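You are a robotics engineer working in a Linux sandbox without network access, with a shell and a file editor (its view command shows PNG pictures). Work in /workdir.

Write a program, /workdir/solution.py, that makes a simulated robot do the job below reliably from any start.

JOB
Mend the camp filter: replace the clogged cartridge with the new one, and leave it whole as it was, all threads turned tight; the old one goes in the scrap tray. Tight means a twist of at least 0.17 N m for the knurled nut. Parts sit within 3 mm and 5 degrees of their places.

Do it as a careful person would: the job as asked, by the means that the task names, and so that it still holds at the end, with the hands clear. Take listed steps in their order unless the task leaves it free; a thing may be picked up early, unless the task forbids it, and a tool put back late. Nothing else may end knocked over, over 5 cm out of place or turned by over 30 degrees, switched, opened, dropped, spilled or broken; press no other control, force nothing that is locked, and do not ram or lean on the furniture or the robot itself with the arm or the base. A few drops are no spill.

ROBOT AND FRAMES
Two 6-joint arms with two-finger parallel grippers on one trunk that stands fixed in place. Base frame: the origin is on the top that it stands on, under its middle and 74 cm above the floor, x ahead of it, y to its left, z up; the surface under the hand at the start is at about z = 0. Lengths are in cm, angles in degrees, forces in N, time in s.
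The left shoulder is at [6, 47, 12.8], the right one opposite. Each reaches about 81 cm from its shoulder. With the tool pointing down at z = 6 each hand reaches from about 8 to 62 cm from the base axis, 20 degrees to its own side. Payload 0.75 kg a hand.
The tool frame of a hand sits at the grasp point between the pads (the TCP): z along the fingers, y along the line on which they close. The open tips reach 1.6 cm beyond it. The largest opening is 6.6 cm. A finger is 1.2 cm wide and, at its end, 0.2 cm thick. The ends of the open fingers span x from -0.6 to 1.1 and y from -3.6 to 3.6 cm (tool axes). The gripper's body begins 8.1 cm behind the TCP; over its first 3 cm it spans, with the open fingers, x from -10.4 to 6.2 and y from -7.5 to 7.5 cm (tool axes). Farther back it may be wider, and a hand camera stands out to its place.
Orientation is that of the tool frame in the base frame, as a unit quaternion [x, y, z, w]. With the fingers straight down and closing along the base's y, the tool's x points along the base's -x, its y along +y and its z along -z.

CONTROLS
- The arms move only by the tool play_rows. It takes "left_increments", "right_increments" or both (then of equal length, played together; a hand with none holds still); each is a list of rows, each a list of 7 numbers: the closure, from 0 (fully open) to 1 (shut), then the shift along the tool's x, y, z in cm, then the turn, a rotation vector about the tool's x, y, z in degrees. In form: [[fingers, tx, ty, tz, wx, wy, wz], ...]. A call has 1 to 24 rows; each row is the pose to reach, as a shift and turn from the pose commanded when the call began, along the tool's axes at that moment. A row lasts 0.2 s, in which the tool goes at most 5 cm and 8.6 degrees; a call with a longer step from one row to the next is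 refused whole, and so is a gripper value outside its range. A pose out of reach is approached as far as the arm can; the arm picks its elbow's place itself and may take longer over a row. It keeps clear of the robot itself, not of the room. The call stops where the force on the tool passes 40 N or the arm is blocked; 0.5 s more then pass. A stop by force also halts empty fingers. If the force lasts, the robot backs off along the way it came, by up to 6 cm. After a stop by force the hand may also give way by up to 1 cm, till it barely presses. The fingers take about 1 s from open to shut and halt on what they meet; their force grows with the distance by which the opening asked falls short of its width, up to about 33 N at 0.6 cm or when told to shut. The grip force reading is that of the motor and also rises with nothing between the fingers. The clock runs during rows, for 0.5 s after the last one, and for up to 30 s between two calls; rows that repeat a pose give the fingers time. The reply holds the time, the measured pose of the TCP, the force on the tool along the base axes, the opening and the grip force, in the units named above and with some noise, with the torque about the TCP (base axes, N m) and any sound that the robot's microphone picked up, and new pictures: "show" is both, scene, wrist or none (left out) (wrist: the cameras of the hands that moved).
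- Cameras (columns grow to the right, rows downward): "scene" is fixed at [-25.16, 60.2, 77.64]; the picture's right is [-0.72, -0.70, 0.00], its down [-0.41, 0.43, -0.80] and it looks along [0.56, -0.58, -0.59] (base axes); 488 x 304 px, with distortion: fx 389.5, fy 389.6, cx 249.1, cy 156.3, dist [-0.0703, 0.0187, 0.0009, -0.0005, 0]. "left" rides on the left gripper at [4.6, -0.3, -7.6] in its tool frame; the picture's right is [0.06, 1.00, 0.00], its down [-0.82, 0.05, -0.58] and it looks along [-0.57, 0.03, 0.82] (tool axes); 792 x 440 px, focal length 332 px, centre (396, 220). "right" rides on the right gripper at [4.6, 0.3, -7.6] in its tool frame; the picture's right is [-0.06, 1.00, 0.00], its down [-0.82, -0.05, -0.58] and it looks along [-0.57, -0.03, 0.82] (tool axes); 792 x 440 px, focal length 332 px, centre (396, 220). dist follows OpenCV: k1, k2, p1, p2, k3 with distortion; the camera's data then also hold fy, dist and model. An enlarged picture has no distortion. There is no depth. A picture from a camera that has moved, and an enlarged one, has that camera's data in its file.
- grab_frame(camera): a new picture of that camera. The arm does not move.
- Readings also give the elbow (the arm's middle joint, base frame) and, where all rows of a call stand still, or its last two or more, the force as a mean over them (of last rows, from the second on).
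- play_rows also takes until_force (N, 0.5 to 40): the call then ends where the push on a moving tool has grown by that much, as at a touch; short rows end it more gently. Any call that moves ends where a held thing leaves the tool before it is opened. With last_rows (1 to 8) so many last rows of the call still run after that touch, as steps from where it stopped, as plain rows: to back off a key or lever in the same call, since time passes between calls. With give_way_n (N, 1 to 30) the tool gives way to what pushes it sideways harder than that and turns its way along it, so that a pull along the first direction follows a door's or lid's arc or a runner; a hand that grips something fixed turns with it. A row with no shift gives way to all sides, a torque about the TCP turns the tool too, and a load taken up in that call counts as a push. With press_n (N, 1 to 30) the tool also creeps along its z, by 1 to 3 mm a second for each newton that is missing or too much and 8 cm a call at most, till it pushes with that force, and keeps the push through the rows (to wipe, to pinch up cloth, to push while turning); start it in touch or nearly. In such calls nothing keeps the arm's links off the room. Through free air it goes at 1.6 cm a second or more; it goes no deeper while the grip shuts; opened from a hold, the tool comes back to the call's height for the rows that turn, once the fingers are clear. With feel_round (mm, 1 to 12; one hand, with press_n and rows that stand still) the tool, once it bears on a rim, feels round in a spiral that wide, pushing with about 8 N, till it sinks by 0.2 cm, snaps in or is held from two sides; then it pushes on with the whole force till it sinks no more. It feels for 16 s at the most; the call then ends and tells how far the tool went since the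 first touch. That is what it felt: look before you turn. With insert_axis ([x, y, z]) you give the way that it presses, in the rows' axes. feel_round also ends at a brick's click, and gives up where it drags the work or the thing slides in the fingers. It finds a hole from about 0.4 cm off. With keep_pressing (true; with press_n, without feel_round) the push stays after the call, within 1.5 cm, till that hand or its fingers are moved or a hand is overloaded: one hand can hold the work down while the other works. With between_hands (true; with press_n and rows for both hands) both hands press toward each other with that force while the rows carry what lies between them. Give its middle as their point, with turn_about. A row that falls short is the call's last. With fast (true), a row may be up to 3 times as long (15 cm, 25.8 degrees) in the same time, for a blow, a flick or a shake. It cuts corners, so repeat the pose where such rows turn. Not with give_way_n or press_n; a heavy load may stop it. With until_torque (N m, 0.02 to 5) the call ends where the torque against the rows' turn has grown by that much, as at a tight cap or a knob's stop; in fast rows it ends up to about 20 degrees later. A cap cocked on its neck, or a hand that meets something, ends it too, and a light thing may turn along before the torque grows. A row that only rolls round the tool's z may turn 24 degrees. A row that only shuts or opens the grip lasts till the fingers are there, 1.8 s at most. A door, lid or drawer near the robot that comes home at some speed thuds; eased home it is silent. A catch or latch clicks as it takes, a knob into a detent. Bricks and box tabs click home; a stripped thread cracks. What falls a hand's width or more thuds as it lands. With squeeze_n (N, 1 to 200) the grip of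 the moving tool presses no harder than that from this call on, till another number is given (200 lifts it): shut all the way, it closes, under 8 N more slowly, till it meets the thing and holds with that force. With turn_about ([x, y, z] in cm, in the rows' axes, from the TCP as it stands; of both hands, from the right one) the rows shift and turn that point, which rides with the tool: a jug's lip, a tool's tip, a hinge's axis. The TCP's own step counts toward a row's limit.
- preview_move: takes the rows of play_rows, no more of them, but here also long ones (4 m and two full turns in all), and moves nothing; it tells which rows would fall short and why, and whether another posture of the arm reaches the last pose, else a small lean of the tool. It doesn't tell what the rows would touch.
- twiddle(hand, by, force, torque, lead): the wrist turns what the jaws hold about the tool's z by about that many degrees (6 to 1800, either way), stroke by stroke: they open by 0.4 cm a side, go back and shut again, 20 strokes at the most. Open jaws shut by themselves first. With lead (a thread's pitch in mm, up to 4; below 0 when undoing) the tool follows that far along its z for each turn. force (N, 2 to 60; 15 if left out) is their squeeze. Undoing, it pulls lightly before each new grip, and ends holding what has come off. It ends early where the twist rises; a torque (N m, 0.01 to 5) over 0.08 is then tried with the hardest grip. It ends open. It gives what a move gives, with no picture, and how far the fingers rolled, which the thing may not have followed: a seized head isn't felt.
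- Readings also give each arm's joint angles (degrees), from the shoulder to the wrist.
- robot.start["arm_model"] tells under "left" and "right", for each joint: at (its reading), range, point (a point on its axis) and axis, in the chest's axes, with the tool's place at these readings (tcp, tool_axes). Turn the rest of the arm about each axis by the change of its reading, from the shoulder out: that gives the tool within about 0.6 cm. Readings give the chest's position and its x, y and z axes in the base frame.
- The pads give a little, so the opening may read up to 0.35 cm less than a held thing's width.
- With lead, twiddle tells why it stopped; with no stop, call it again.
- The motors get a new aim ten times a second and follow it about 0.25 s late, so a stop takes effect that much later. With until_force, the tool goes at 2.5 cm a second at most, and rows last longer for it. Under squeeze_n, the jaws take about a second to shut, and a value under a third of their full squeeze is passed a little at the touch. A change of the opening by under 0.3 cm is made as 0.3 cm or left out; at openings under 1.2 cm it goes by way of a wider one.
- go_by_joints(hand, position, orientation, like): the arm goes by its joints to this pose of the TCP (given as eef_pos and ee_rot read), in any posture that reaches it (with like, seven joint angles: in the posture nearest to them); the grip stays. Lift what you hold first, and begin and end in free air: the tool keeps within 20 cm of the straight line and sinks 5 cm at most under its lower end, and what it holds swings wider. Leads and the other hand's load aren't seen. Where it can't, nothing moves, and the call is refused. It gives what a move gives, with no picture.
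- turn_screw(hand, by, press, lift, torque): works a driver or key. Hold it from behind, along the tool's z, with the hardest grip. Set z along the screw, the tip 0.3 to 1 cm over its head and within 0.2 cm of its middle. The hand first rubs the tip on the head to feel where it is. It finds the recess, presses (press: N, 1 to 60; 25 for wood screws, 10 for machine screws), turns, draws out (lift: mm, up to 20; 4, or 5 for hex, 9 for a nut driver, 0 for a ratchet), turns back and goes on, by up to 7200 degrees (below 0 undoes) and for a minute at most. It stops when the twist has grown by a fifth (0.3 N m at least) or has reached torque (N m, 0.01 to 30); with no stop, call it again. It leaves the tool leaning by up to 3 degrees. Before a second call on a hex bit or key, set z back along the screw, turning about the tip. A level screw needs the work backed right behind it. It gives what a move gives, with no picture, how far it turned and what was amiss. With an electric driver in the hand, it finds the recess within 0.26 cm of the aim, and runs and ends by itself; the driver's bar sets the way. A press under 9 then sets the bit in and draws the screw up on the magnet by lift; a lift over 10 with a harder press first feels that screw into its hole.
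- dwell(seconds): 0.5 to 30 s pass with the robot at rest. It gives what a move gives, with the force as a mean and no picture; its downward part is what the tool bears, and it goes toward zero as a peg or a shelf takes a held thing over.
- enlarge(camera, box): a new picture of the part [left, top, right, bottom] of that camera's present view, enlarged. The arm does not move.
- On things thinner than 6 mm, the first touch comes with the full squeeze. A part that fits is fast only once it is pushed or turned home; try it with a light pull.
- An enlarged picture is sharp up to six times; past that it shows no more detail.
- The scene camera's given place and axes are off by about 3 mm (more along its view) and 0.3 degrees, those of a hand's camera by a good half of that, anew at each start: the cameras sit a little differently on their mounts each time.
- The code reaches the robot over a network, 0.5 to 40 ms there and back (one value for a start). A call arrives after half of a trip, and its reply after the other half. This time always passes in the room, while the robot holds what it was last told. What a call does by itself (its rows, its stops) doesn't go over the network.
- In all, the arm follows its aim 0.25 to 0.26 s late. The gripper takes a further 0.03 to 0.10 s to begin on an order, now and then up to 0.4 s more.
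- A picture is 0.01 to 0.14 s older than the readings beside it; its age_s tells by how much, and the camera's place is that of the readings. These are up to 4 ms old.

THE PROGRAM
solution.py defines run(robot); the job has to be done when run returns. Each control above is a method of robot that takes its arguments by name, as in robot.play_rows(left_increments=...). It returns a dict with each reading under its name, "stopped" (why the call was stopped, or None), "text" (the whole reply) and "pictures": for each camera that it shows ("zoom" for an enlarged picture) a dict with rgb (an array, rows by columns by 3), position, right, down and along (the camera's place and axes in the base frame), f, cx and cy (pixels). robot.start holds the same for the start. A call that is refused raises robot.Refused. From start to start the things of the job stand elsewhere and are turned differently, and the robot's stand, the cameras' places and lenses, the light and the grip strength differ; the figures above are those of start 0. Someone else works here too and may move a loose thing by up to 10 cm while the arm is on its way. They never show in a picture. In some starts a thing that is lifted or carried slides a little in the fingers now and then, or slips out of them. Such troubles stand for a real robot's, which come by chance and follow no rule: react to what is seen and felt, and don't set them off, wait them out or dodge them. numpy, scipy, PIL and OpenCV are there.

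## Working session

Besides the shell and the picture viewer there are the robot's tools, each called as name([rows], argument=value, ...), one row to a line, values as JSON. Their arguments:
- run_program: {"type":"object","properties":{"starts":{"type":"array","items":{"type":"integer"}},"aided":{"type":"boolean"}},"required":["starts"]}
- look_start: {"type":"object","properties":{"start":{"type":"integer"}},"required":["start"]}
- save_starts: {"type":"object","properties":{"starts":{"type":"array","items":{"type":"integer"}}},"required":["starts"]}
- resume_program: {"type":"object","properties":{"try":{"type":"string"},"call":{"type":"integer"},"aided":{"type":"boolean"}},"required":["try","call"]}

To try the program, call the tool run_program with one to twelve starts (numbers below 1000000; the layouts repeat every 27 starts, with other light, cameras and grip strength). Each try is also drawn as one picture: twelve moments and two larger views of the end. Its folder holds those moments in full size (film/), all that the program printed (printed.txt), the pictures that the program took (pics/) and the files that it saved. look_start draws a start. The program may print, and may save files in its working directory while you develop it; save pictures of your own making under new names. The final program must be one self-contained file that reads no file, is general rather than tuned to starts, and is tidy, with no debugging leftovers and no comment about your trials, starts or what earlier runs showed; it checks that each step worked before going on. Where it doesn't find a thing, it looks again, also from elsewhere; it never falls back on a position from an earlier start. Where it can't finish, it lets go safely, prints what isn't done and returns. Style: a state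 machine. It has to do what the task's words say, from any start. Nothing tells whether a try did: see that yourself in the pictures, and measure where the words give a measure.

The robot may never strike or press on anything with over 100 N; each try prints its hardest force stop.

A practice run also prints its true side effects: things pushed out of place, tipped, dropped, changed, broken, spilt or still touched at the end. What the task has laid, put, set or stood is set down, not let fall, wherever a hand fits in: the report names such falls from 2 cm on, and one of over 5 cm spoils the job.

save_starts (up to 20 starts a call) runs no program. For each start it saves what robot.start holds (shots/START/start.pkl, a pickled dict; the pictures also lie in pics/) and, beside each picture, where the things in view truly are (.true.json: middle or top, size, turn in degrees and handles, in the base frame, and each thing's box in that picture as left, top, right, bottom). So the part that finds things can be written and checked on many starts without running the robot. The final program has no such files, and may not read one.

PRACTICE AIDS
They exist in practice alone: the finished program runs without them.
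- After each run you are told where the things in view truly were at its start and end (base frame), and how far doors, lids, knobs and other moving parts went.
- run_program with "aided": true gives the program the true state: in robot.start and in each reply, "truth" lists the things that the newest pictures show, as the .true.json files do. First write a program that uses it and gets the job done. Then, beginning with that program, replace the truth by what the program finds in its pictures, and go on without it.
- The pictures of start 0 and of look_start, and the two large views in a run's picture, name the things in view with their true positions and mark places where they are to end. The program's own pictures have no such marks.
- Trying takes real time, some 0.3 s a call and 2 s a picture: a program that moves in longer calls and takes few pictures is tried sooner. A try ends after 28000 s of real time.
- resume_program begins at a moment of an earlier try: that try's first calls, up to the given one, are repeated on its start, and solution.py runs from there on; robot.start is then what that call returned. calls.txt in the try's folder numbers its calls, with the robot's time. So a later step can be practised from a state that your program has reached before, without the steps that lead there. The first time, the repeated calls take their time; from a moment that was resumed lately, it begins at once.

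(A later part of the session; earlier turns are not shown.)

```bash
cd /workdir; cat src/c_arm.py
```

```text
# ---------------------------------------------------------------- what the readings are off by, and where the filter is

class Belief:
    """A Kalman filter that every picture of the fingers or of the filter refines.

    For each arm it holds six joint offsets, the camera's shift and turn on its mount, and the play of the last joint;
    last come the filter's x, y and yaw.
    """

    def __init__(self):
        arm = [1.5, 1, 1.5, 3, 3, 3, 0.25, 0.25, 0.25, 0.2, 0.2, 0.2, 1]
        self.state = np.zeros(29)
        self.doubt = np.diag(np.square(arm + arm + [0, 0, 0]))

    def filter(self, state=None):
        x, y, yaw = (self.state if state is None else state)[26:]
        return upright([x, y, 0], yaw)

    def loosen(self, first, spread):
        k = first + np.arange(len(spread))
        self.doubt[k, k] += np.square(spread)

    def forget(self, k, spread):
        self.state[k] = self.doubt[k] = self.doubt[:, k] = 0
        self.loosen(k, [spread])

    def filter_moved(self, shift, spin, to=None):
        self.loosen(26, [shift, shift, spin])
        if to is not None:
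            self.state[26:] = *to.p[:2], to.yaw

    def learn(self, view, edges, seems, blockers=(), search=0, upper=()):
        """Fit the edges of a known thing, with those high up on it; seems(state) is where it would seem to be.

        Tells whether that worked; None if too little of the thing is in sight to say.
        """
        expected = seems(self.state)
        H = np.array([expected.to(seems(self.state + 0.01 * e)) / 0.01 for e in np.eye(29)]).T
        spread = H @ self.doubt @ H.T + np.diag([0.01] * 3 + [0.03] * 3) ** 2
        sight = locate(view, edges, expected, spread, blockers, search, reaches=(10, 6, 4, 2.5, 2))
        if upper:
            start = best_lean(view, upper, sight.pose, blockers, 6 if search > 30 else 2)
            sight = locate(view, edges + upper, expected, spread, blockers, start=start)
        change = expected.to(sight.pose)
        if not sight.sure or sight.share < 0.55 or change @ np.linalg.solve(spread, change) > 40:
            return False if sight.expected > 70 else None
        gain = self.doubt @ H.T @ np.linalg.inv(spread)
        remaining = np.linalg.inv(np.linalg.inv(spread) + sight.information)
        self.state = self.state + gain @ change
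        self.doubt = self.doubt - gain @ (spread - remaining) @ gain.T
        return True


# ---------------------------------------------------------------- one arm

SAFE_LEVEL = 21.0
SHAKE = (0.9, -0.7, 0.55, -0.4, 0.25, -0.12, 0)


class Arm:
    """An arm with its hand and camera. q holds the joint readings; poses are true ones."""

    def __init__(self, robot, name, belief):
        self.robot, self.name, self.belief = robot, name, belief
        start = robot.start
        self.first = 0 if name == "right" else 13
        self.signs = np.array([1, 1, 1, 1, 1, 1] if name == "right" else [-1, 1, 1, -1, 1, -1])
        self.shoulder = np.add(start["chest position"], start["arm_model"][name]["point"][1])
        self.read(start)
        reading = forward(self.q)[0].shifted(self.shoulder)
        self.mount = reading.inverse() @ View(start["pictures"][name]).camera
        self.command = self.q - self.lag(self.q, 0)
        self.closure, self.gain, self.last_fix, self.relative_calls = 0.0, 1.0, self.q, 0

    # readings and poses

    def read(self, reply):
        q = np.delete(reply[self.name + "_joint angles"], 2) * self.signs
        rotation = Rotation.from_quat(reply[self.name + "_ee_rot"]).as_matrix()
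        self.q = self.refined(q, Pose(reply[self.name + "_eef_pos"], rotation))
        self.width = reply[self.name + "_width"]
        self.twist = float(np.dot(reply[self.name + "_wrist_torque"], -rotation[:, 2]))
        return reply

    def refined(self, q, reading):
        """Joint angles near q that agree with a read tool pose, which has finer steps than they."""
        pose, J = forward(q)
        weights = np.array([1 / 0.015] * 3 + [1 / 0.07] * 3)
        J, miss = J.T * weights, pose.shifted(self.shoulder).to(reading) * weights
        return q + np.linalg.solve(J @ J.T + np.eye(6) / 0.05 ** 2, J @ miss)

    def errors(self, state=None):
        return (self.belief.state if state is None else state)[self.first:self.first + 13]

    def offsets(self, state=None):
        errors = self.errors(state)
        return errors[:6] + np.eye(6)[5] * errors[12]

    def lens(self, state=None):
        return self.mount.nudged(self.errors(state)[6:12])

    def pose(self, q=None, state=None):
        return forward((self.q if q is None else q) + self.offsets(state))[0].shifted(self.shoulder)

    def camera(self, q=None, state=None):
        return self.pose(q, state) @ self.lens(state)

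    def joints(self, pose):
        """The readings at which the tool truly has this pose; None if it is out of reach."""
        q = inverse(pose.shifted(-self.shoulder))
        if q is None:
            return None
        q = q - self.offsets()
        return q if np.all((q > JOINT_LOW) & (q < JOINT_HIGH)) else None

    def reach(self, pose):
        """The readings for this pose, with the hand leaning outwards as far as it must to get there."""
        sideways = towards(self.bearing(pose.p) + 90)
        for lean in np.arange(0, 50, 0.5):
            q = self.joints(Pose(pose.p, turn(-lean * sideways) @ pose.R))
            if q is not None:
                return q
        raise Trouble(f"the {self.name} arm cannot reach {np.round(pose.p)}")

    def bearing(self, point):
        return heading(point - self.shoulder)

    def distance(self, point):
        return span(point - self.shoulder)

    def out(self, bearing, distance, z, lean=0.0):
        return Pose(flat(self.shoulder) + distance * towards(bearing) + z * UP, pointing_down(bearing, lean))

    # pictures

    def look(self):
        view = View(self.robot.grab_frame(camera=self.name)["pictures"][self.name], self.gain)
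        self.q = self.refined(self.q, view.camera @ self.mount.inverse())
        self.belief.forget(self.first + 12, 1)
        return self.placed(view)

    def zoom(self, view, point, reach):
        """An enlarged part of the present view that shows so many cm round a point."""
        size = np.array(view.image.shape[1::-1])
        half = np.minimum(reach * view.f / max(view.depth(point), 5), size / 2 - 1)
        middle = np.clip(view.project(point), half, size - half)
        box = [int(v) for v in np.r_[middle - half, middle + half]]
        return self.placed(View(self.robot.enlarge(camera=self.name, box=box)["pictures"]["zoom"], self.gain))

    def placed(self, view):
        view.q, view.camera = self.q, self.camera()
        view.hidden = view.cover([self.pose()(cloud) for cloud in finger_clouds(self.width)])
        return view

    def learn_from_fingers(self, view):
        camera, hidden, view.hidden = self.camera(), view.hidden, 0 * view.hidden
        self.belief.learn(view, finger_edges(self.width), lambda state: camera @ self.lens(state).inverse(), search=24)
        view.camera, view.hidden = self.camera(), hidden

    def learn_from_filter(self, view, upper, blockers, search):
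        moved = min(np.abs(self.q - self.last_fix)[:5].max() / 30, 1) + 0.05
        self.belief.loosen(self.first, [0.08 * np.sqrt(moved)] * 6)
        self.last_fix = self.q
        worked = self.belief.learn(
            view, BASE.edges, lambda state: view.camera @ self.camera(state=state).inverse() @ self.belief.filter(state),
            blockers, search, upper)
        view.camera = self.camera()
        return worked

    # motion

    @staticmethod
    def lag(q, way):
        """How far the joints rest off their command, by gravity and by friction against the way they went."""
        pose = forward(q)[0]
        out = span(pose.p - HAND * pose.axis)
        sag = np.array([0, 0.028 * out + 0.1, 0.33, 0, 0.05, 0])
        return sag - way * np.array([0.15, 0.3 + 0.019 * out, 0.42, 0.22, 0.25, 0.2])

    def send(self, steps, command, **options):
        """One call of rows. Tells why it was stopped, if it was."""
        rows = [[float(v) for v in (self.closure, *step)] for step in steps]
        stopped = self.read(self.robot.play_rows(**{self.name + "_increments": rows}, **options))["stopped"]
        self.command = self.q.copy() if stopped else command
        self.relative_calls += 1
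        return stopped

    def play(self, commands, **options):
        """Send joint commands as rows, in as many calls as they need."""
        path = [self.command]
        for command in commands:
            step = (command - path[-1]) @ np.stack([forward(path[-1])[1].T, forward(command)[1].T])
            parts = int(max(np.linalg.norm(step[:, :3], axis=1).max() / 4.5, np.linalg.norm(step[:, 3:], axis=1).max() / 8))
            path += list(np.linspace(path[-1], command, parts + 2)[1:])
        for first in range(1, len(path), 24):
            origin, batch = forward(self.command)[0].inverse(), path[first:first + 24]
            steps = [Pose().to(origin @ forward(command)[0]) for command in batch]
            stopped = self.send(steps, batch[-1], **options)
            if stopped:
                raise Trouble(f"the {self.name} arm was stopped: {stopped}")

    def follow(self, path):
        """Pass through these joint readings, leading each joint by its friction."""
        path = np.array([self.q] + list(path))
        ways = np.clip(np.diff(path, axis=0) / 0.03, -1, 1)
        self.play([q - self.lag(q, way) for q, way in zip(path[1:], ways)])

    @staticmethod
    def shares(count):
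        """Even steps from 0 to 1, the last one short."""
        count = int(count) + 2
        return np.r_[np.arange(1, count) / (count - 0.7), 1]

    def move(self, goal, speed=2.5):
        """Go straight to a pose, at so many cm a row."""
        start = self.pose()
        step = start.to(goal)
        rows = max(np.linalg.norm(step[:3]) / speed, np.linalg.norm(step[3:]) / 6)
        self.follow([self.reach(start.nudged(step * share)) for share in self.shares(rows)])

    def sweep(self, goal):
        """Swing to a pose joint by joint, never lower than the two ends."""
        start, end = self.pose(), self.reach(goal)
        path = []
        for share in self.shares(max(np.linalg.norm(goal.p - start.p) / 3.2, np.abs(end - self.q).max() / 7)):
            pose = self.pose(self.q + share * (end - self.q))
            path.append(self.reach(pose.raised(start.p[2] + share * (goal.p[2] - start.p[2]) - pose.p[2])))
        self.follow(path)
        if np.linalg.norm(self.pose().p - goal.p) > 3:
            raise Trouble(f"the {self.name} arm did not get to {np.round(goal.p)}")

    def rise(self, hang=FINGERTIP):
        """Go straight up till what hangs so far under the TCP is above the filter."""
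        pose = self.pose()
        if pose.p[2] < SAFE_LEVEL + hang - 0.4:
            self.move(pose.raised(SAFE_LEVEL + hang - pose.p[2]))

    def travel(self, goal, hang=FINGERTIP):
        """Go up, across and down to a pose."""
        over = goal.raised(max(SAFE_LEVEL + hang - goal.p[2], 0))
        self.rise(hang)
        if self.relative_calls > 20:
            self.take_command()
        self.sweep(over)
        if over.p[2] > goal.p[2]:
            self.move(goal)

    def rest(self, hang=FINGERTIP):
        home = self.out(0, 24, 32)
        if np.linalg.norm(home.p - self.pose().p) > 2:
            self.travel(home, hang)

    def wrist_turn(self, q, point, by):
        """The turns of the three wrist joints that shift a point of the tool by x and y and turn it by a yaw."""
        pose, J = forward(q + self.offsets())
        shift = J[:3, 3:] + np.radians(np.cross(J[3:, 3:].T, pose.R @ point)).T
        return np.clip(np.linalg.solve(np.vstack([shift[:2], J[5, 3:]]), by), -2.5, 2.5)

    def trim(self, goal, point, after, within):
        """Bring a point of the tool over its goal with the light wrist joints, shaking off their friction."""
        for _ in range(5):
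            q = self.q + after
            miss = np.r_[(goal(point) - self.pose(q)(point))[:2], self.pose(q).to(goal)[5]]
            if span(miss) < within and abs(miss[2]) < 8 * within:
                break
            wrist = self.q[3:] + self.wrist_turn(q, point, miss)
            at_rest = self.q - self.lag(self.q, 0)
            self.play([np.r_[at_rest[:3], wrist + shake] for shake in SHAKE])

    def settle(self, goal, point=np.zeros(3), after=np.zeros(6), within=0.1):
        """Bring a point of the tool to its place in a pose close by. after: a change of the joints still to come."""
        def miss():
            return self.pose(self.q + after).to(goal)

        for _ in range(2):
            if span(miss()) > 0.3 or np.linalg.norm(miss()[3:]) > 1:
                self.follow([self.reach(goal) - after])
        lead = 0.0
        for _ in range(4):
            if abs(miss()[2]) < 0.13:
                break
            depth = lead - miss()[2]
            lead = np.clip(depth - self.nod(depth), -0.3, 0.3)
        self.trim(goal, point, after, within)

    def dip(self, depth):
        """The turn of the shoulder joint that lowers the tool so far."""
        return np.array([0, np.degrees(depth / self.distance(self.pose().p)), 0, 0, 0, 0])

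    def nod(self, depth):
        """Lower or raise the tool by the shoulder joint alone; tells how far it really went."""
        height, dip = self.pose().p[2], self.dip(depth)
        self.follow([self.q + dip * share for share in self.shares(abs(depth) / 0.25)])
        return height - self.pose().p[2]

    def sinks(self, depth):
        """Lower the tool so far in light steps; tells whether nothing stopped it on the way."""
        level = self.pose().p[2] - depth
        while self.pose().p[2] > level:
            if self.nod(0.45) < 0.13:
                self.relax()
                return False
        return True

    def worm(self, depth, sway, point):
        """Lower the tool slowly while the wrist sways a point of it to and fro, in one direction after the other."""
        start, steps = self.q, np.linspace(0, 1, 48)[1:]
        strokes = sway * (0.4 + 0.6 * steps) * np.sin(14 * np.pi * steps)
        shifts = [stroke * towards(450 * step) for step, stroke in zip(steps, strokes)]
        self.follow([start + self.dip(depth * step) + np.r_[0, 0, 0, self.wrist_turn(start, point, shift)]
                     for step, shift in zip(steps, shifts)])

    def relax(self):
        self.follow([self.q])

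    def roll(self, by, speed=22, **options):
        """Turn the hand about its own axis. Tells why it was stopped, if it was."""
        count = int(abs(by) / speed) + 1
        steps = [[0, 0, 0, 0, 0, by * (k + 1) / count] for k in range(count)]
        return self.send(steps, self.command + [0, 0, 0, 0, 0, by], **options)

    def open(self, opening=FULL_OPENING):
        self.closure = float(np.clip(1 - opening / FULL_OPENING, 0, 1))
        self.play([self.command])

    def shut(self, squeeze):
        self.closure = 1.0
        self.play([self.command], squeeze_n=squeeze)

    def take_command(self):
        """Make the command a known one, in free air: over many relative rows it creeps."""
        command = self.q - self.lag(self.q, 0)
        pose = forward(command)[0].shifted(self.shoulder)
        self.read(self.robot.go_by_joints(hand=self.name, position=pose.p.tolist(),
                                          orientation=Rotation.from_matrix(pose.R).as_quat().tolist(),
                                          like=np.insert(command * self.signs, 2, 0).tolist()))
        self.command, self.relative_calls = command, 0
```

```bash
cd /workdir; sed -n 1,270p src/e_work.py
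```

```text
# ---------------------------------------------------------------- seeing and handling the things

FILTER, TABLE = "filter", "table"
STANDING, SEATED = [0.8, 0.8, 0.15, 0.05, 0.05, 6], [0.5, 0.5, 0.04, 0.05, 0.05, 6]
NUDGES = np.vstack([np.zeros(3), circle(0.19, 0, 4)[[3, 1, 0, 2]], circle(0.32, 0, 8)[1::2]])
STROKE, PITCH, THREAD = 300, 0.1, 0.6
SNUG, TIGHT = 0.13, 0.33


class Part:
    """A thing of the job. It is on the filter, on the table or in an arm's hand, and has its local pose there.

    seat: its place on the filter; gates: how high over that it meets what it has to go over;
    hover: how far over a gate it is still free.
    """

    def __init__(self, name, kind, seat=(0, 0, 0), gates=(), hover=0.35, on=FILTER):
        self.name, self.kind, self.seat, self.gates, self.hover = name, kind, np.array(seat, float), gates, hover
        self.on, self.local, self.has_fallen = on, Pose(seat) if on == FILTER else None, False


class Bench:
    """The two arms, the things, and what can be done with them."""

    def __init__(self, robot):
        self.belief = Belief()
        self.arm, self.helper = Arm(robot, "right", self.belief), Arm(robot, "left", self.belief)
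        self.old = Part("clogged cartridge", CARTRIDGE, (0, 0, 3.8), [1.4])
        self.new = Part("new cartridge", CARTRIDGE, (0, 0, 3.8), [1.4], on=TABLE)
        self.tray = Part("scrap tray", TRAY, on=TABLE)
        self.yoke = Part("yoke", YOKE, (0, 0, 17), [1.3], hover=0.8)
        self.stack = [Part("seal ring", RING, (0, 0, 10.8), [1.6]), Part("carbon block", TOPPED_BLOCK, (0, 0, 11.6), [0.8]),
                      Part("dome", DOME, (0, 0, 3), [12, 0.8]), self.yoke]
        self.nuts = [Part("near nut", NUT, (-ROD_OFFSET, 0, 18), [0.75]), Part("far nut", NUT, (ROD_OFFSET, 0, 18), [0.75])]
        self.strainer = Part("strainer disc", STRAINER, (0, 0, 14), [0.8], on=TABLE)
        self.parts = [self.tray, self.old, self.new] + self.stack + self.nuts
        self.heights = np.zeros(CELLS.shape[:2])

    # where things are

    def frame(self, on):
        return self.belief.filter() if on == FILTER else Pose() if on == TABLE else on.pose()

    def pose(self, part):
        return self.frame(part.on) @ part.local

    def note(self, part, on, pose):
        part.on, part.local = on, self.frame(on).inverse() @ pose

    def cloud(self, part):
        return self.pose(part)(part.kind.body)

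    def others(self, *but):
        return [part for part in self.parts if part not in but and part.local is not None and not part.has_fallen]

    def held(self, arm):
        return next((part for part in self.parts if part.on is arm), None)

    def hang(self, arm):
        """How far the hand and its load reach under the TCP."""
        part = self.held(arm)
        return max(arm.pose().p[2] - self.cloud(part)[:, 2].min(), FINGERTIP) if part else FINGERTIP

    def clouds(self, *but):
        """All that stands on the table."""
        loose = [self.cloud(part) for part in self.others(*but) if part.on == TABLE]
        return loose + [self.belief.filter()(cloud) for cloud in (BASE.body, FRAME)]

    def room(self, *but, extra=()):
        return Room(self.heights, self.clouds(*but) + list(extra))

    # looking

    def in_front(self, view, part):
        def depth(thing):
            return view.depth(self.pose(thing)(thing.kind.patch[1] * UP))
        return [self.cloud(other) for other in self.others(part) if depth(other) < depth(part) - 0.5]

    def sees_filter(self, arm, view, search=14):
        nuts = [nut for nut in self.nuts if nut.on == FILTER]
        upper = ROD_EDGES + [edge.shifted(nut.local.p) for nut in nuts for edge in NUT.edges]
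        blockers = [self.cloud(part) for part in self.others(self.tray)]
        return arm.learn_from_filter(view, upper, blockers, search)

    def look_at_filter(self, arm):
        view = arm.look()
        if self.sees_filter(arm, view) is False:
            self.belief.filter_moved(1.5, 6)
            if not self.sees_filter(arm, view, search=60):
                raise Trouble("the filter is not where it was")
        return view

    def sight(self, view, part, spread, search=1.0, shift=0):
        """Fit a part's pose. spread is along its own axes; search tells by how many cm it may be off."""
        pose = self.pose(part).shifted(shift)
        spread = np.multiply(spread, [1, 1, 1, 1, 1, 0.01] if part.kind.is_round else [1, 1, 1, 0.1, 1, 1])
        rims = [self.belief.filter()(rim) for rim in BASE_RIMS if part.kind.patch[0] is is_blue]
        pixels = int(np.clip(search * view.f / view.depth(pose(part.kind.patch[1] * UP)), 14, 45))
        return locate(view, part.kind.edges, pose, covariance(spread, pose.R), self.in_front(view, part) + rims, pixels)

    def sees(self, view, part, spread=None, share=0.0, search=1.0):
        """Refine a thing's pose from a picture, if it is there."""
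        sight = self.sight(view, part, spread or (SEATED if part.on == FILTER else STANDING), search)
        seen = sight.sure and sight.share > share
        if seen:
            self.note(part, part.on, sight.pose)
        return seen

    def guesses(self, view, part, kind):
        """Poses on the table that would explain a patch of the thing's colour."""
        colour, z, area = kind.patch
        blockers = self.clouds(part) if colour is is_red else self.clouds(part, self.tray)
        for guess, size, _ in view.patches(colour, z, blockers):
            if 0.35 * area < size < 2.2 * area and height_at(self.heights, guess.p) < TALL:
                for spin in range(0, 360, 20) if kind.tilt and not kind.is_round else [0]:
                    yield guess @ upright(0 * UP, spin) @ Pose(-flat(kind.mark))

    def spot(self, views, part, kinds):
        """Search these pictures for a thing that lies somewhere on the table, in one of these attitudes."""
        best, best_score = None, 0
        for view in views:
            for kind in kinds:
                spread = [1, 1, 0.15, 0.05, 0.05, 0.05 if kind.is_round else 10]
                for guess in self.guesses(view, part, kind):
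                    sight = locate(view, kind.edges, guess, spread, search=14, reaches=(10, 6, 4, 2.5, 2))
                    score = sight.share * sight.matched ** 0.25
                    if sight.sure and sight.share > 0.6 and score > best_score:
                        best, best_score = (kind, sight.pose), score
        if best:
            part.kind, part.on, part.local = best[0], TABLE, best[1]
        return bool(best)

    @staticmethod
    def lookouts(arm, aside=0.0):
        """Poses from which the arm sees its side of the table."""
        inward = -np.sign(arm.shoulder[1])
        return [arm.out(inward * (bearing - aside), 23 + 0.2 * lean + 0.3 * aside, 30, lean)
                for bearing, lean in ((0, -8), (0, 20), (35, 20), (35, -8), (68, -8), (68, 24))]

    @staticmethod
    def close_lookouts(arm, point):
        for aside, back in ((0, 5), (0, 15), (15, 10), (-15, 10)):
            near = np.clip(arm.distance(point) - back, 22, 46)
            bearing = np.clip(arm.bearing(point) + aside, -100, 100)
            pose = arm.out(bearing, near, 24, np.clip(2 * (arm.distance(point) - back - near), -20, 30))
            if span(pose.p) > 13:
                yield pose

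    def search(self, arm, point):
        """Poses from which to look for a thing that was last at a point: close by, then all round."""
        wide = [arm.out(bearing, distance, 30, lean) for bearing in (-70, -25, 25, 70)
                for distance, lean in ((20, -16), (30, 8), (41, 22))]
        return list(self.close_lookouts(arm, point)) + sorted(wide, key=lambda pose: span(pose([-4, 0, 15]) - point))

    def examine(self, arm, part, kinds):
        """Make sure of a thing that was spotted, and of how it lies, in an enlarged picture from close by."""
        point = self.pose(part)(part.kind.patch[1] * UP)
        for lookout in list(self.close_lookouts(arm, point))[1:]:
            arm.travel(lookout, self.hang(arm))
            if self.spot([arm.zoom(arm.look(), point, max(10, 2 * part.kind.radius))], part, kinds):
                return True
        return False

    def find(self, arm, part):
        """Look for a thing on the table: where it should be, then from one place after the other."""
        before, kinds = (part.kind, part.local), part.kind.attitudes()
        for lookout in self.search(arm, self.pose(part).p):
            arm.travel(lookout, self.hang(arm))
            view = arm.look()
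            if not part.has_fallen and self.sees(view, part, share=0.65):
                return
            if self.spot([view], part, kinds) and self.examine(arm, part, kinds):
                part.has_fallen = False
                return self.note_split(part)
            part.kind, part.local = before
        raise Trouble(f"the {part.name} is nowhere to be seen")

    def note_split(self, part):
        """The strainer rides on the carbon block; once it has come off, it is a part of its own."""
        if part.kind.standing is BLOCK and self.strainer not in self.parts:
            self.strainer.local, self.strainer.has_fallen = upright(flat(self.pose(part).p)), True
            self.stack.insert(2, self.strainer)
            self.parts.append(self.strainer)

    def inspect(self, arm, part, view):
        """Measure how a part lies in the fingers, where it may have slid."""
        before = part.local
        sight = self.sight(view, part, [0.4, 0.4, 0.4, 3, 3, 3], 0.5)
        if sight.share < 0.8:
            slides = circle(1, 0, 8)[:, [0, 2, 1]] @ arm.pose().R.T
            other = max((self.sight(view, part, [0.6, 0.6, 0.6, 6, 6, 4], 0.7, slide) for slide in slides),
                        key=lambda each: each.matched * each.share)
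            if other.matched * other.share > 1.3 * sight.matched * sight.share:
                sight = other
        if not sight.sure:
            raise Trouble(f"the {part.name} is not seen in the hand")
        self.note(part, arm, sight.pose)
        if angle_between(before.axis, part.local.axis) < part.kind.blur:
            part.local.R = swing(part.local.axis, before.axis) @ part.local.R
            self.sees(view, part, [0.4, 0.4, 0.4, 0.03, 0.03, 3], search=0)

    # taking and putting

    def work_yaw(self, part):
        """The hand's yaw on the filter: along the yoke for that, else such that it stays clear of the rods."""
        pose = self.belief.filter()
        aside = 35 * np.sign(wrap(self.arm.bearing(pose.p) - pose.yaw))
        return pose.yaw + aside * part.kind.is_round

    def close_on(self, arm, part, yaw, lean=None):
        """Come down on a part, looking on the way, and shut the fingers on it."""
        kind = part.kind

        def grasp():
            pose = self.pose(part)
            return upright(pose.p, yaw if kind.is_round else yaw + wrap(pose.yaw - yaw, 180)) @ kind.grasp(lean)

        arm.open(kind.opening)
        arm.travel(grasp().raised(kind.clear + 0.5))
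        for first in (True, False):
            view = self.look_at_filter(arm) if part.on == FILTER else arm.look()
            if not self.sees(view, part):
                raise Trouble(f"the {part.name} is not under the hand")
            if first and kind.opening < kind.width + 1:
                arm.settle(grasp().raised(kind.clear), FINGERTIP * UP)
            arm.move(grasp(), speed=0.6)
        arm.settle(grasp(), within=0.06 if kind is NUT else 0.15)
        arm.shut(kind.squeeze)
        if not -0.5 < arm.width - kind.width < 0.25:
            raise Trouble(f"the fingers did not close well on the {part.name}")
        return grasp() @ kind.grasp(lean).inverse()

    def pick(self, arm, part, yaw, lean=None):
        """Grip a part and lift it clear of everything."""
        was_on_filter = part.on == FILTER
        guided = part.gates[0] + part.hover + 0.2 if was_on_filter else 1.0
        self.note(part, arm, self.close_on(arm, part, yaw, lean))
        arm.move(arm.pose().raised(guided), speed=0.3 + 0.05 * guided)
        if was_on_filter:
            self.belief.filter_moved(0.05, 0.2)
        self.inspect(arm, part, arm.look())
        arm.rise(self.hang(arm))

    def take(self, arm, part, leans=None):
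        """Pick a part up from the filter or the table. If it has fallen over or is hemmed in, that is put right first."""
        if part.on == FILTER:
            return self.pick(arm, part, self.work_yaw(part))
        for _ in range(7):
            self.find(arm, part)
            pose = self.pose(part)
            yaws = None if part.kind.is_round else [pose.yaw, pose.yaw + 180]
            gap, yaw, lean = self.room(part).approach(arm, part.kind, pose.p, yaws, leans)
            if gap > 0 and part.kind is part.kind.standing:
                return self.pick(arm, part, yaw, lean)
            self.put_right(arm, part)
        raise Trouble(f"the {part.name} cannot be stood up")

    def put_right(self, arm, part):
        """Move a part to a roomy place. One that has fallen over is turned towards standing, if the hand can lean so far."""
        room, pose, options = self.room(part), self.pose(part), []
        for spin in (0, 180):
            kind = Fallen(part.kind.standing, -part.kind.tilt) if spin and part.kind.tilt % 180 else part.kind
            for end in [kind] + ([kind.righted()] if kind.tilt else []):
                turning = kind.tilt - end.tilt
                leans = [lean for lean in range(-60, 71, 10) if clears_table(end, lean + turning)]
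                gap, yaw, lean = room.approach(arm, kind, pose.p, None if kind.is_round else [pose.yaw + spin], leans)
                if leans and gap > 0:
                    merit = min(gap, 2) + 3 * bool(turning) - 0.02 * max(abs(lean), abs(lean + turning))
```

```bash
cd /workdir; sed -n 271,530p src/e_work.py
```

```text
                    options.append((merit, kind, yaw, lean, end, lean + turning))
        if not options:
            raise Trouble(f"there is no room for the hand at the {part.name}")
        _, part.kind, yaw, lean, end, end_lean = max(options, key=lambda option: option[0])
        part.local = upright(pose.p, yaw)
        self.pick(arm, part, yaw, lean)
        if end is not part.kind:
            part.kind, part.local = end, part.local @ part.kind.rest @ end.rest.inverse()
        self.park(arm, part)

    def touch_down(self, arm):
        """Lower the hand till its load bears on something."""
        if arm.sinks(2.5):
            raise Trouble("nothing was felt under the load")

    def let_go(self, arm, part, on):
        pose = self.pose(part)
        arm.open(part.kind.opening)
        self.note(part, on, upright(pose.p, pose.yaw))
        arm.move(arm.pose().raised(part.kind.clear + 0.3), speed=0.6)

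    def set_down(self, arm, part, point, yaw):
        """Put a held part on the table or in the tray, and see that it stays there."""
        def goal():
            return upright(point, yaw) @ part.local.inverse()

        fallen = part.kind is not part.kind.standing
        arm.travel(goal().raised(3.5), max(self.hang(arm), goal().p[2] + 3 * fallen))
        self.inspect(arm, part, arm.look())
        arm.move(goal().raised(0.3), speed=0.8)
        self.touch_down(arm)
        self.let_go(arm, part, TABLE)
        part.local.p[2], part.has_fallen = point[2], fallen
        if not fallen and not self.sees(arm.look(), part):
            raise Trouble(f"the {part.name} did not stay where it was put")

    def free_spot(self, arm, part, extra=()):
        """A place to put a held part down, roomy and not far from the filter: (point, yaw)."""
        room, kind, middle = self.room(part, extra=extra), part.kind, self.belief.filter().p
        spots = [flat(arm.out(bearing, distance, 0).p) for bearing in range(-80, 81, 4) for distance in range(26, 45, 2)]
        hand = part.local.inverse()
        lean = np.degrees(np.arctan2(span(hand.axis) * np.sign(hand.axis[0]), -hand.axis[2]))
        fallen = kind is not kind.standing

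        def merit(point):
            outline = upright(point, arm.bearing(point))(kind.body) * [1, 1, 0]
            return min(room.gap(outline), 7 + 0.4 * kind.height + 6 * fallen) - 0.06 * span(point - middle)

        for point in sorted(spots, key=merit, reverse=True):
            asides = [90, -90, 65, -65] if fallen else [0] if not kind.is_round else []
            gap, yaw, _ = room.approach(arm, kind, point, [arm.bearing(point) + aside for aside in asides], [lean])
            if gap > 2.5 and room.gap(np.linspace(point, middle, 12) + 23 * UP) > 5 and room.gap(point) > kind.radius + 1:
                return point, yaw
        raise Trouble(f"there is no room to put the {part.name} down")

    def park(self, arm, part, extra=()):
        self.set_down(arm, part, *self.free_spot(arm, part, extra))

    def seat(self, part, yaw):
        """Where a part is to sit; the small ones go on the spigot of the one below, wherever that has settled."""
        point = part.seat.copy()
        if part in self.stack[:-2]:
            below = self.stack[1] if part.kind is STRAINER else self.new
            point[:2] = np.clip(below.local.p[:2], -0.15, 0.15)
        return upright(self.belief.filter()(point), yaw if part.kind.is_round else self.belief.filter().yaw)

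    def line_up(self, part, yaw, gate, nudge):
        """Hold a part just over what it has to go on to, so that a dip of the arm takes it there."""
        arm = self.arm

        def goal():
            return self.seat(part, yaw).shifted(gate * UP + nudge) @ part.local.inverse()

        arm.move(goal().raised(part.hover + 0.3), speed=1)
        self.inspect(arm, part, self.look_at_filter(arm))
        arm.follow([arm.reach(goal()) - arm.dip(part.hover)])
        arm.settle(goal(), part.local.p, arm.dip(part.hover), within=0.07)
        if part.kind in (NUT, YOKE):
            self.inspect(arm, part, self.look_at_filter(arm))
            arm.trim(goal(), part.local.p, arm.dip(part.hover), within=0.05)

    def hold_over(self, part, yaw):
        """Bring a held part over its place. The yoke would hide the rods, so they are seen past its sides first."""
        arm = self.arm
        arm.rise(self.hang(arm))
        self.inspect(arm, part, arm.look())
        over = self.seat(part, yaw).raised(part.gates[0] + part.hover + 1.6) @ part.local.inverse()
        for aside in (-3.5, 3.5) if part.kind is YOKE else ():
            arm.travel(over.shifted(aside * over.R[:, 1]), self.hang(arm))
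            self.look_at_filter(arm)
        arm.travel(over, self.hang(arm))
        self.inspect(arm, part, self.look_at_filter(arm))

    def passes(self, part, gate):
        """Lower a part that is lined up over a gate, and work it through where it catches."""
        arm, level = self.arm, part.seat[2] + gate - min(0.7, gate / 2)
        for _ in range(2):
            if arm.sinks(self.pose(part).p[2] - level):
                return True
            arm.nod(-0.4)
            arm.worm(0.7, 0.25, part.local.p)
            arm.relax()
        return arm.sinks(self.pose(part).p[2] - level)

    def fit(self, part):
        """Put a held part in its place on the filter."""
        arm, yaw = self.arm, self.work_yaw(part)
        self.hold_over(part, yaw)
        for gate in part.gates:
            for nudge in 0.7 * NUDGES[[0, 0, 1, 2, 3, 4]]:
                self.line_up(part, yaw, gate, nudge)
                if self.passes(part, gate):
                    break
                arm.nod(self.pose(part).p[2] - part.seat[2] - gate - part.hover - 0.3)
                self.belief.filter_moved(0.1, 0.5)
            else:
                raise Trouble(f"the {part.name} would not go on")
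        left = self.pose(part).p[2] - part.seat[2]
        if left > 0.4:
            arm.move(arm.pose().raised(0.2 - left), speed=0.4)
        self.touch_down(arm)
        self.belief.filter_moved(0.05, 0.2)
        self.inspect(arm, part, self.look_at_filter(arm))
        if not self.sits(part):
            raise Trouble(f"the {part.name} did not go all the way down")
        self.let_go(arm, part, FILTER)
        part.local.p[2] = part.seat[2] - 0.1
        if not self.sees(self.look_at_filter(arm), part) or not self.sits(part):
            raise Trouble(f"the {part.name} does not sit right")

    def sits(self, part):
        pose = self.belief.filter().inverse() @ self.pose(part)
        return span(pose.p - part.seat) < 0.45 and abs(pose.p[2] - part.seat[2]) < 0.5

    # the nuts

    def nut_grasp(self, nut, roll):
        point = self.pose(nut).p
        return upright(point, self.arm.bearing(point) - roll) @ NUT.grasp()

    def come_to_nut(self, nut):
        arm = self.arm
        arm.open(NUT.opening)
        arm.travel(self.nut_grasp(nut, 0).raised(2.2))
        self.look_at_filter(arm)
        arm.move(self.nut_grasp(nut, 0).raised(0.3), speed=0.6)

    def find_roll_axis(self):
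        """Pictures at several rolls of the hand show where the camera sits beside the axis."""
        arm = self.arm
        self.belief.loosen(arm.first + 6, [0.06, 0.06])
        for roll in (0, -STROKE / 2, -STROKE / 5, STROKE / 5):
            arm.roll(roll - arm.q[5])
            self.look_at_filter(arm)

    def grip_nut(self, nut, roll, squeeze=NUT.squeeze):
        """Roll the open hand, centre it on the nut and shut it."""
        arm = self.arm
        arm.roll(roll - arm.q[5])
        self.look_at_filter(arm)
        arm.settle(self.nut_grasp(nut, roll))
        arm.shut(squeeze)
        if not -0.5 < arm.width - NUT.width < 0.25:
            raise Trouble(f"the fingers did not close well on the {nut.name}")

    @staticmethod
    def slack(nut):
        """By how many degrees a nut can be turned on before it is down on a level yoke."""
        return (nut.local.p[2] - nut.seat[2]) / PITCH * 360

    def turn_nut(self, nut, by, **options):
        before = self.arm.q[5]
        stopped = self.arm.roll(by, **options)
        if nut.on == FILTER:
            height = nut.local.p[2] - PITCH * (self.arm.q[5] - before) / 360
            nut.local.p[2] = nut.seat[2] + np.clip(height - nut.seat[2], -PITCH, THREAD)
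        if stopped:
            raise Trouble(f"turning the {nut.name} was stopped: {stopped}")

    def release_nut(self):
        self.arm.relax()
        self.arm.open(NUT.opening)
        self.belief.filter_moved(0.08, 0.4)

    def comes_off(self):
        """A light pull on the nut in the fingers."""
        return self.arm.nod(-0.5) < -0.22

    def unscrew(self, nut):
        """Turn a nut off its rod; the hand is round it."""
        arm = self.arm
        for _ in range(14):
            at_end = nut.local.p[2] > nut.seat[2] + THREAD - PITCH / 3
            self.grip_nut(nut, STROKE / 2)
            self.turn_nut(nut, -STROKE)
            if at_end and self.comes_off():
                nut.on, nut.local = arm, NUT.grasp().inverse()
                arm.move(arm.pose().raised(1), speed=0.4)
                arm.rise(self.hang(arm))
                self.belief.filter_moved(0.08, 0.4)
                return self.inspect(arm, nut, arm.look())
            self.release_nut()
        raise Trouble(f"the {nut.name} does not come off")

    def start_nut(self, nut):
        """Set a held nut on its rod and turn it till the thread holds."""
        arm, trial = self.arm, 70
        yaw = arm.bearing(self.seat(nut, 0).p) + STROKE / 2
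        self.hold_over(nut, yaw)
        for nudge in NUDGES:
            self.line_up(nut, yaw, nut.gates[0], nudge)
            off = NUT.grasp() @ nut.local
            if span(off.p) > 0.35 or abs(off.p[2]) > 0.6 or off.tilt > NUT.blur + 2:
                raise Trouble(f"the {nut.name} sits askew in the fingers")
            depth = self.pose(nut).p[2] - nut.seat[2] - THREAD + 0.3
            if arm.nod(depth) > depth - 0.12:
                arm.nod(0.3)
            self.turn_nut(nut, trial, speed=8)
            self.belief.filter_moved(0.08, 0.4)
            arm.relax()
            if not self.comes_off():
                nut.on, nut.local = FILTER, Pose(nut.seat + (THREAD - PITCH * trial / 360) * UP)
                arm.relax()
                self.turn_nut(nut, STROKE - trial)
                return self.release_nut()
            arm.nod(-0.6)
            arm.roll(-trial)
        raise Trouble(f"the {nut.name} does not take the thread")

    def free_turn(self, nut):
        """How far a nut can surely be turned on before the yoke, which rocks on the dome, bears on both."""
        return min(self.slack(nut), sum(self.slack(each) for each in self.nuts) - 200)

    def run_down(self, nut):
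        while self.free_turn(nut) > STROKE / 3:
            self.grip_nut(nut, -STROKE / 2)
            self.turn_nut(nut, min(self.free_turn(nut), STROKE))
            self.release_nut()

    def tighten(self, nut):
        """Turn a nut on in small steps till the wrist feels that it is tight."""
        arm, strained = self.arm, 0
        for _ in range(6):
            self.grip_nut(nut, -STROKE / 2, squeeze=200)
            while arm.q[5] < STROKE / 2 - 10 and strained < 120:
                gently = arm.twist >= SNUG or arm.q[5] < 12 - STROKE / 2
                self.turn_nut(nut, 5 if gently else 20)
                strained = strained + 5 if arm.twist >= SNUG else 0
                if arm.twist >= TIGHT:
                    return self.release_nut()
            self.release_nut()
        raise Trouble(f"the {nut.name} does not get tight")
```

```bash
cd /workdir; cat src/f_job.py
```

```text
# ---------------------------------------------------------------- the job, as a state machine

WORKING_REACH = 50.5
HELPER_LEANS = [0, 15, 30, 42]


class Job(Bench):
    """Each state does one step and returns the next state."""

    def __init__(self, robot):
        super().__init__(robot)
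        self.home, self.scrapped = None, False
        self.started, self.tight = set(), set(self.nuts)
        self.setbacks = (Trouble, robot.Refused)
        self.interrupted, self.failures, self.lost = None, 0, []

    def survey(self):
        """Find the filter, calibrate both arms on it, and chart the table."""
        arms, views = (self.helper, self.arm), {}
        for arm in arms:
            arm.take_command()
            arm.open()
            arm.rest()
        for arm in arms:
            arm.gain, views[arm] = 1.0, []
            for lookout in self.lookouts(arm, 5 * self.failures):
                arm.travel(lookout)
                views[arm].append(arm.look())
            arm.gain = table_gain([view.image for view in views[arm]])
            for view in views[arm]:
                view.image *= arm.gain
            arm.learn_from_fingers(views[arm][-1])
            views[arm] += self.calibrate(arm, views[arm])
            arm.rest()
        for arm in arms:
            for view in views[arm]:
                view.camera = arm.camera(view.q)
        views = views[self.arm] + views[self.helper]
        for part in (self.tray, self.new):
            if not self.spot(views, part, [part.kind]):
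                raise Trouble(f"the {part.name} is nowhere to be seen")
        self.heights = chart(views, self.clouds())
        self.helper, self.arm = sorted(arms, key=lambda arm: arm.distance(self.pose(self.tray).p))
        pose = self.belief.filter()
        bearing = self.arm.bearing(pose.p)
        self.home = upright(pose.p, bearing + wrap(pose.yaw - bearing, 180))
        self.belief.filter_moved(0, 0, to=self.home)
        return self.make_room

    @staticmethod
    def base_patch(views):
        """The rough pose of the filter's blue base; None if these pictures do not show it."""
        colour, z, area = BASE.patch
        patches = [patch for view in views for patch in view.patches(colour, z) if 0.35 * area < patch[1] < 1.6 * area]
        return min(patches, key=lambda patch: abs(patch[1] - area))[0] if patches else None

    def calibrate(self, arm, overview):
        """Look at the filter from several sides."""
        rough = self.base_patch(overview) if self.home is None else self.belief.filter()
        if rough is None:
            raise Trouble("the filter is nowhere to be seen")
        bearing, distance, views, fixes = arm.bearing(rough.p), arm.distance(rough.p), [], 0
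        for back, z, aside, lean in ((15, 29, 0, 0), (11, 25, 35, 8), (11, 25, -35, 8), (20, 23, 0, 20)):
            lookout = arm.out(bearing, min(distance - back, 47), z + 1.5 * self.failures)
            lean += 1.5 * max(distance - back - 47, 0)
            arm.travel(Pose(lookout.p, pointing_down(bearing + aside, lean)))
            views.append(arm.look())
            arm.learn_from_fingers(views[-1])
            if self.home is None:
                self.home = self.base_patch(views) or rough
                self.belief.filter_moved(3, 6, to=self.home)
            fixes += bool(self.sees_filter(arm, views[-1], search=60 if fixes < 2 else 20))
        if fixes < 3:
            self.home = None
            raise Trouble("the filter could not be measured")
        return views

    def work_place(self):
        """The nearest place along the filter's length at which the upright hand reaches both nuts."""
        for shift in np.arange(0, 25, 0.5):
            place = self.belief.filter() @ Pose([-shift, 0, 0])
            if self.arm.distance(place([ROD_OFFSET, 0, 0])) <= WORKING_REACH:
                return place
        raise Trouble("the filter cannot be brought within reach")

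    def make_room(self):
        """Move the new cartridge aside if it stands where the filter has to go."""
        arm, new = self.arm, self.new
        ends, clouds = (self.belief.filter(), self.work_place()), [BASE.body, FRAME]
        if span(ends[1].p - ends[0].p) >= 1:
            clouds.append(PULLING.shifted([-4, 0, 0])(hand_cloud(FULL_OPENING)))
        track = [np.vstack([end(cloud) for end in ends]) for cloud in clouds]
        room, point = self.room(new, extra=track), self.pose(new).p
        if new.on is arm or room.gap(point) < 6.5 or room.approach(arm, CARTRIDGE, point)[0] < 2.5:
            if new.on is not arm:
                self.take(arm, new)
            self.park(arm, new, track)
        return self.draw_near

    def slide(self, place, within):
        """Move the filter along its length, low down so that it does not tip.

        It is drawn by its hose barb, or pushed with both fingertips.
        """
        arm = self.arm
        for _ in range(4):
            way = self.belief.filter().inverse()(place.p)[0]
            if abs(way) < within:
                return
            hold = PULLING if way < 0 else PUSHING
            self.view_filter()
            arm.open(3.5 if way < 0 else FULL_OPENING)
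            arm.travel(self.belief.filter() @ hold.shifted([-4, 0, 5]))
            self.look_at_filter(arm)
            arm.move(self.belief.filter() @ hold.shifted([-1.5, 0, 0.5]), speed=1)
            self.sees_filter(arm, arm.look())
            arm.move(self.belief.filter() @ hold, speed=0.4)
            if way < 0:
                arm.settle(self.belief.filter() @ hold)
                arm.shut(BARB.squeeze)
                if abs(arm.width - BARB.width) > 0.5:
                    raise Trouble("the fingers did not close well on the filter's barb")
            arm.move(place @ hold.shifted([0.5 * np.sign(way), 0, 0]), speed=0.6)
            self.belief.filter_moved(0.5 + 0.05 * abs(way), 1 + 0.4 * abs(way), to=arm.pose() @ hold.inverse())
            arm.relax()
            arm.open(3.5 if way < 0 else FULL_OPENING)
            arm.move(place @ hold.shifted([-4, 0, 2]), speed=1)
            self.view_filter()
        raise Trouble("the filter does not slide to where it should")

    def view_filter(self):
        """Look at the filter from some way off; search for it if it is not where it was."""
        arm = self.arm
        for aside in (0, 0, 20, -20):
            pose = self.belief.filter()
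            arm.travel(arm.out(arm.bearing(pose.p) + aside, min(arm.distance(pose.p) - 16, 47), 26, 5), self.hang(arm))
            view = arm.look()
            if self.sees_filter(arm, view, search=30):
                return
            patch = self.base_patch([view])
            if patch:
                self.belief.filter_moved(1.5, 5, to=upright(patch.p, pose.yaw + wrap(patch.yaw - pose.yaw, 180)))
        raise Trouble("the filter is not where it was")

    def draw_near(self):
        self.slide(self.work_place(), within=1)
        return self.take_apart

    def take_apart(self):
        """Take off the topmost part and park it."""
        part = next((part for part in self.nuts + self.stack[::-1] if part.on != TABLE), None)
        if part is None:
            return self.take_out_old
        if part.on == FILTER and part in self.nuts:
            self.come_to_nut(part)
            if len(self.tight) == 2:
                self.find_roll_axis()
            self.tight.clear()
            self.unscrew(part)
        elif part.on == FILTER:
            self.take(self.arm, part)
        self.park(self.arm, part)
        return self.take_apart

    def tray_leans(self, room):
        point = flat(self.pose(self.tray).p) + TRAY_FLOOR * UP
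        return [lean for lean in HELPER_LEANS if room.approach(self.helper, CARTRIDGE, point, leans=[lean])[0] > 0]

    def relay_spot(self):
        """A place on the table that both arms reach: (point, yaw of the working hand)."""
        room, options = self.room(self.old, self.tray), []
        leans = self.tray_leans(room)
        for point in CELLS[22::2, ::2].reshape(-1, 3):
            if leans and self.arm.distance(point) < 57 and self.helper.distance(point) < 68 and room.gap(point) > 4.5:
                gap, yaw, _ = room.approach(self.arm, CARTRIDGE, point)
                other_gap, _, lean = room.approach(self.helper, CARTRIDGE, point, leans=leans) if gap > 1 else (0, 0, 0)
                if other_gap > 1:
                    reach = max(self.arm.distance(point), self.helper.distance(point), 50)
                    options.append((gap + other_gap + 0.4 * min(room.gap(point), 8) - 0.04 * lean - 0.1 * reach, point, yaw))
        if not options:
            raise Trouble("there is no place where both arms reach")
        return max(options, key=lambda option: option[0])[1:]

    def helper_can_get(self, part):
        room = self.room(part, self.tray)
        return room.approach(self.helper, part.kind, self.pose(part).p, leans=self.tray_leans(room))[0] > 0.5

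    def take_out_old(self):
        """Stand the clogged cartridge where the other arm can get it."""
        arm, old = self.arm, self.old
        if old.on == FILTER or old.on == TABLE and not self.helper_can_get(old):
            self.helper.rest()
            self.take(arm, old)
        if old.on is arm:
            self.set_down(arm, old, *self.relay_spot())
        arm.rest()
        return self.scrap_old

    def scrap_old(self):
        helper, old = self.helper, self.old
        if old.on is not helper:
            self.find(helper, self.tray)
            self.take(helper, old, self.tray_leans(self.room(old, self.tray)))
        self.find(helper, self.tray)
        point = flat(self.pose(self.tray).p) + TRAY_FLOOR * UP
        lean = angle_between(old.local.axis, -UP)
        self.set_down(helper, old, point, self.room(old, self.tray).approach(helper, CARTRIDGE, point, leans=[lean])[1])
        self.scrapped = True
        helper.rest()
        return self.put_together

    def put_together(self):
        """Put the next part on."""
        part = next((part for part in [self.new] + self.stack if part.on != FILTER or not self.sits(part)), None)
        if part is None:
            return self.start_nuts
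        if part.on is not self.arm:
            self.take(self.arm, part)
        self.fit(part)
        return self.put_together

    def start_nuts(self):
        """Put the next nut on its rod."""
        nut = next((nut for nut in self.nuts if nut not in self.started), None)
        if nut is None:
            return self.run_nuts_down
        if nut.on == FILTER:
            self.come_to_nut(nut)
            self.unscrew(nut)
        elif nut.on == TABLE:
            self.take(self.arm, nut)
        self.start_nut(nut)
        self.started.add(nut)
        return self.start_nuts

    def run_nuts_down(self):
        for nut in self.nuts[::-1]:
            self.come_to_nut(nut)
            self.run_down(nut)
        return self.tighten_nuts

    def tighten_nuts(self):
        nut = next((nut for nut in self.nuts if nut not in self.tight), None)
        if nut is None:
            return self.put_back
        self.come_to_nut(nut)
        self.tighten(nut)
        self.tight.add(nut)
        return self.tighten_nuts

    def put_back(self):
        self.slide(self.home, within=1.5)
        self.arm.rest()
        return None

    # setbacks

    def free_hand(self, arm):
        """Keep what is still held and can come along, let go of all else, and go up."""
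        part = self.held(arm)
        if part and abs(arm.width - part.kind.width) > 0.7:
            self.note(part, TABLE, upright(flat(self.pose(part).p)))
            part.has_fallen = True
            self.lost.append((arm, part))
        elif part in self.nuts and np.linalg.norm(self.pose(part).p - self.seat(part, 0).p) < THREAD + 0.25:
            part.on, part.local = FILTER, Pose(part.seat + THREAD * UP)
        arm.relax()
        if not self.held(arm):
            arm.open(max(arm.width + 1.2, 3.5))
        arm.move(arm.pose().raised(2), speed=0.4)
        arm.rise(self.hang(arm))
        arm.take_command()

    def fell_back(self, part):
        """Whether a part that has left the fingers is in its place on the filter."""
        before = part.kind, TABLE, part.local
        if part in self.nuts or span(part.local.p - self.belief.filter().p) > 5:
            return False
        self.arm.open()
        self.arm.travel(self.seat(part, self.work_yaw(part)).raised(part.kind.clear + 3) @ part.kind.grasp())
        view = self.look_at_filter(self.arm)
        for kind in part.kind.attitudes():
            part.kind, part.on, part.local = kind, FILTER, Pose(part.seat)
            if not kind.tilt and self.sees(view, part, share=0.6) and self.sits(part):
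                part.has_fallen = False
                self.note_split(part)
                return True
        part.kind, part.on, part.local = before
        return False

    def recover(self):
        """Get the hands free, see how things stand, and go back to the step that failed."""
        arm = self.arm
        self.free_hand(self.helper)
        self.free_hand(arm)
        if self.interrupted == self.survey:
            return self.survey
        self.helper.rest(self.hang(self.helper))
        if self.held(arm) not in (None, self.old):
            self.park(arm, self.held(arm))
        self.belief.filter_moved(0.3, 1.5)
        self.view_filter()
        while self.lost:
            hand, part = self.lost.pop()
            if hand is self.helper or not self.fell_back(part):
                self.take(hand, part)
        return self.take_out_old if self.interrupted == self.scrap_old else self.interrupted

    def give_up(self):
        """Put down what is held, draw the arms back, and say what is not done."""
        for arm in (self.helper, self.arm):
            try:
                self.free_hand(arm)
                if self.held(arm):
                    self.park(arm, self.held(arm))
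                arm.rest()
            except self.setbacks as trouble:
                print(f"Setback: {trouble}")
        if not self.scrapped:
            print("Not done: the clogged cartridge is not in the scrap tray")
        for part in [self.new] + self.stack + self.nuts:
            if part.on != FILTER:
                print(f"Not done: the {part.name} is not on the filter")
            elif part in self.nuts and part not in self.tight:
                print(f"Not done: the {part.name} is not tight")
        if self.interrupted == self.put_back:
            print("Not done: the filter is not back where it stood")

    def run(self, state=None):
        state, patience = state or self.survey, 12
        while state:
            try:
                following = self.step(state)
                self.failures *= state == self.recover
            except self.setbacks as trouble:
                print(f"Setback: {trouble}")
                self.interrupted = self.interrupted if state == self.recover else state
                self.failures, patience = self.failures + 1, patience - 1
                following = self.recover if self.failures < 4 and patience else self.give_up
            state = following

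    def step(self, state):
        return state()


def run(robot):
    Job(robot).run()
```

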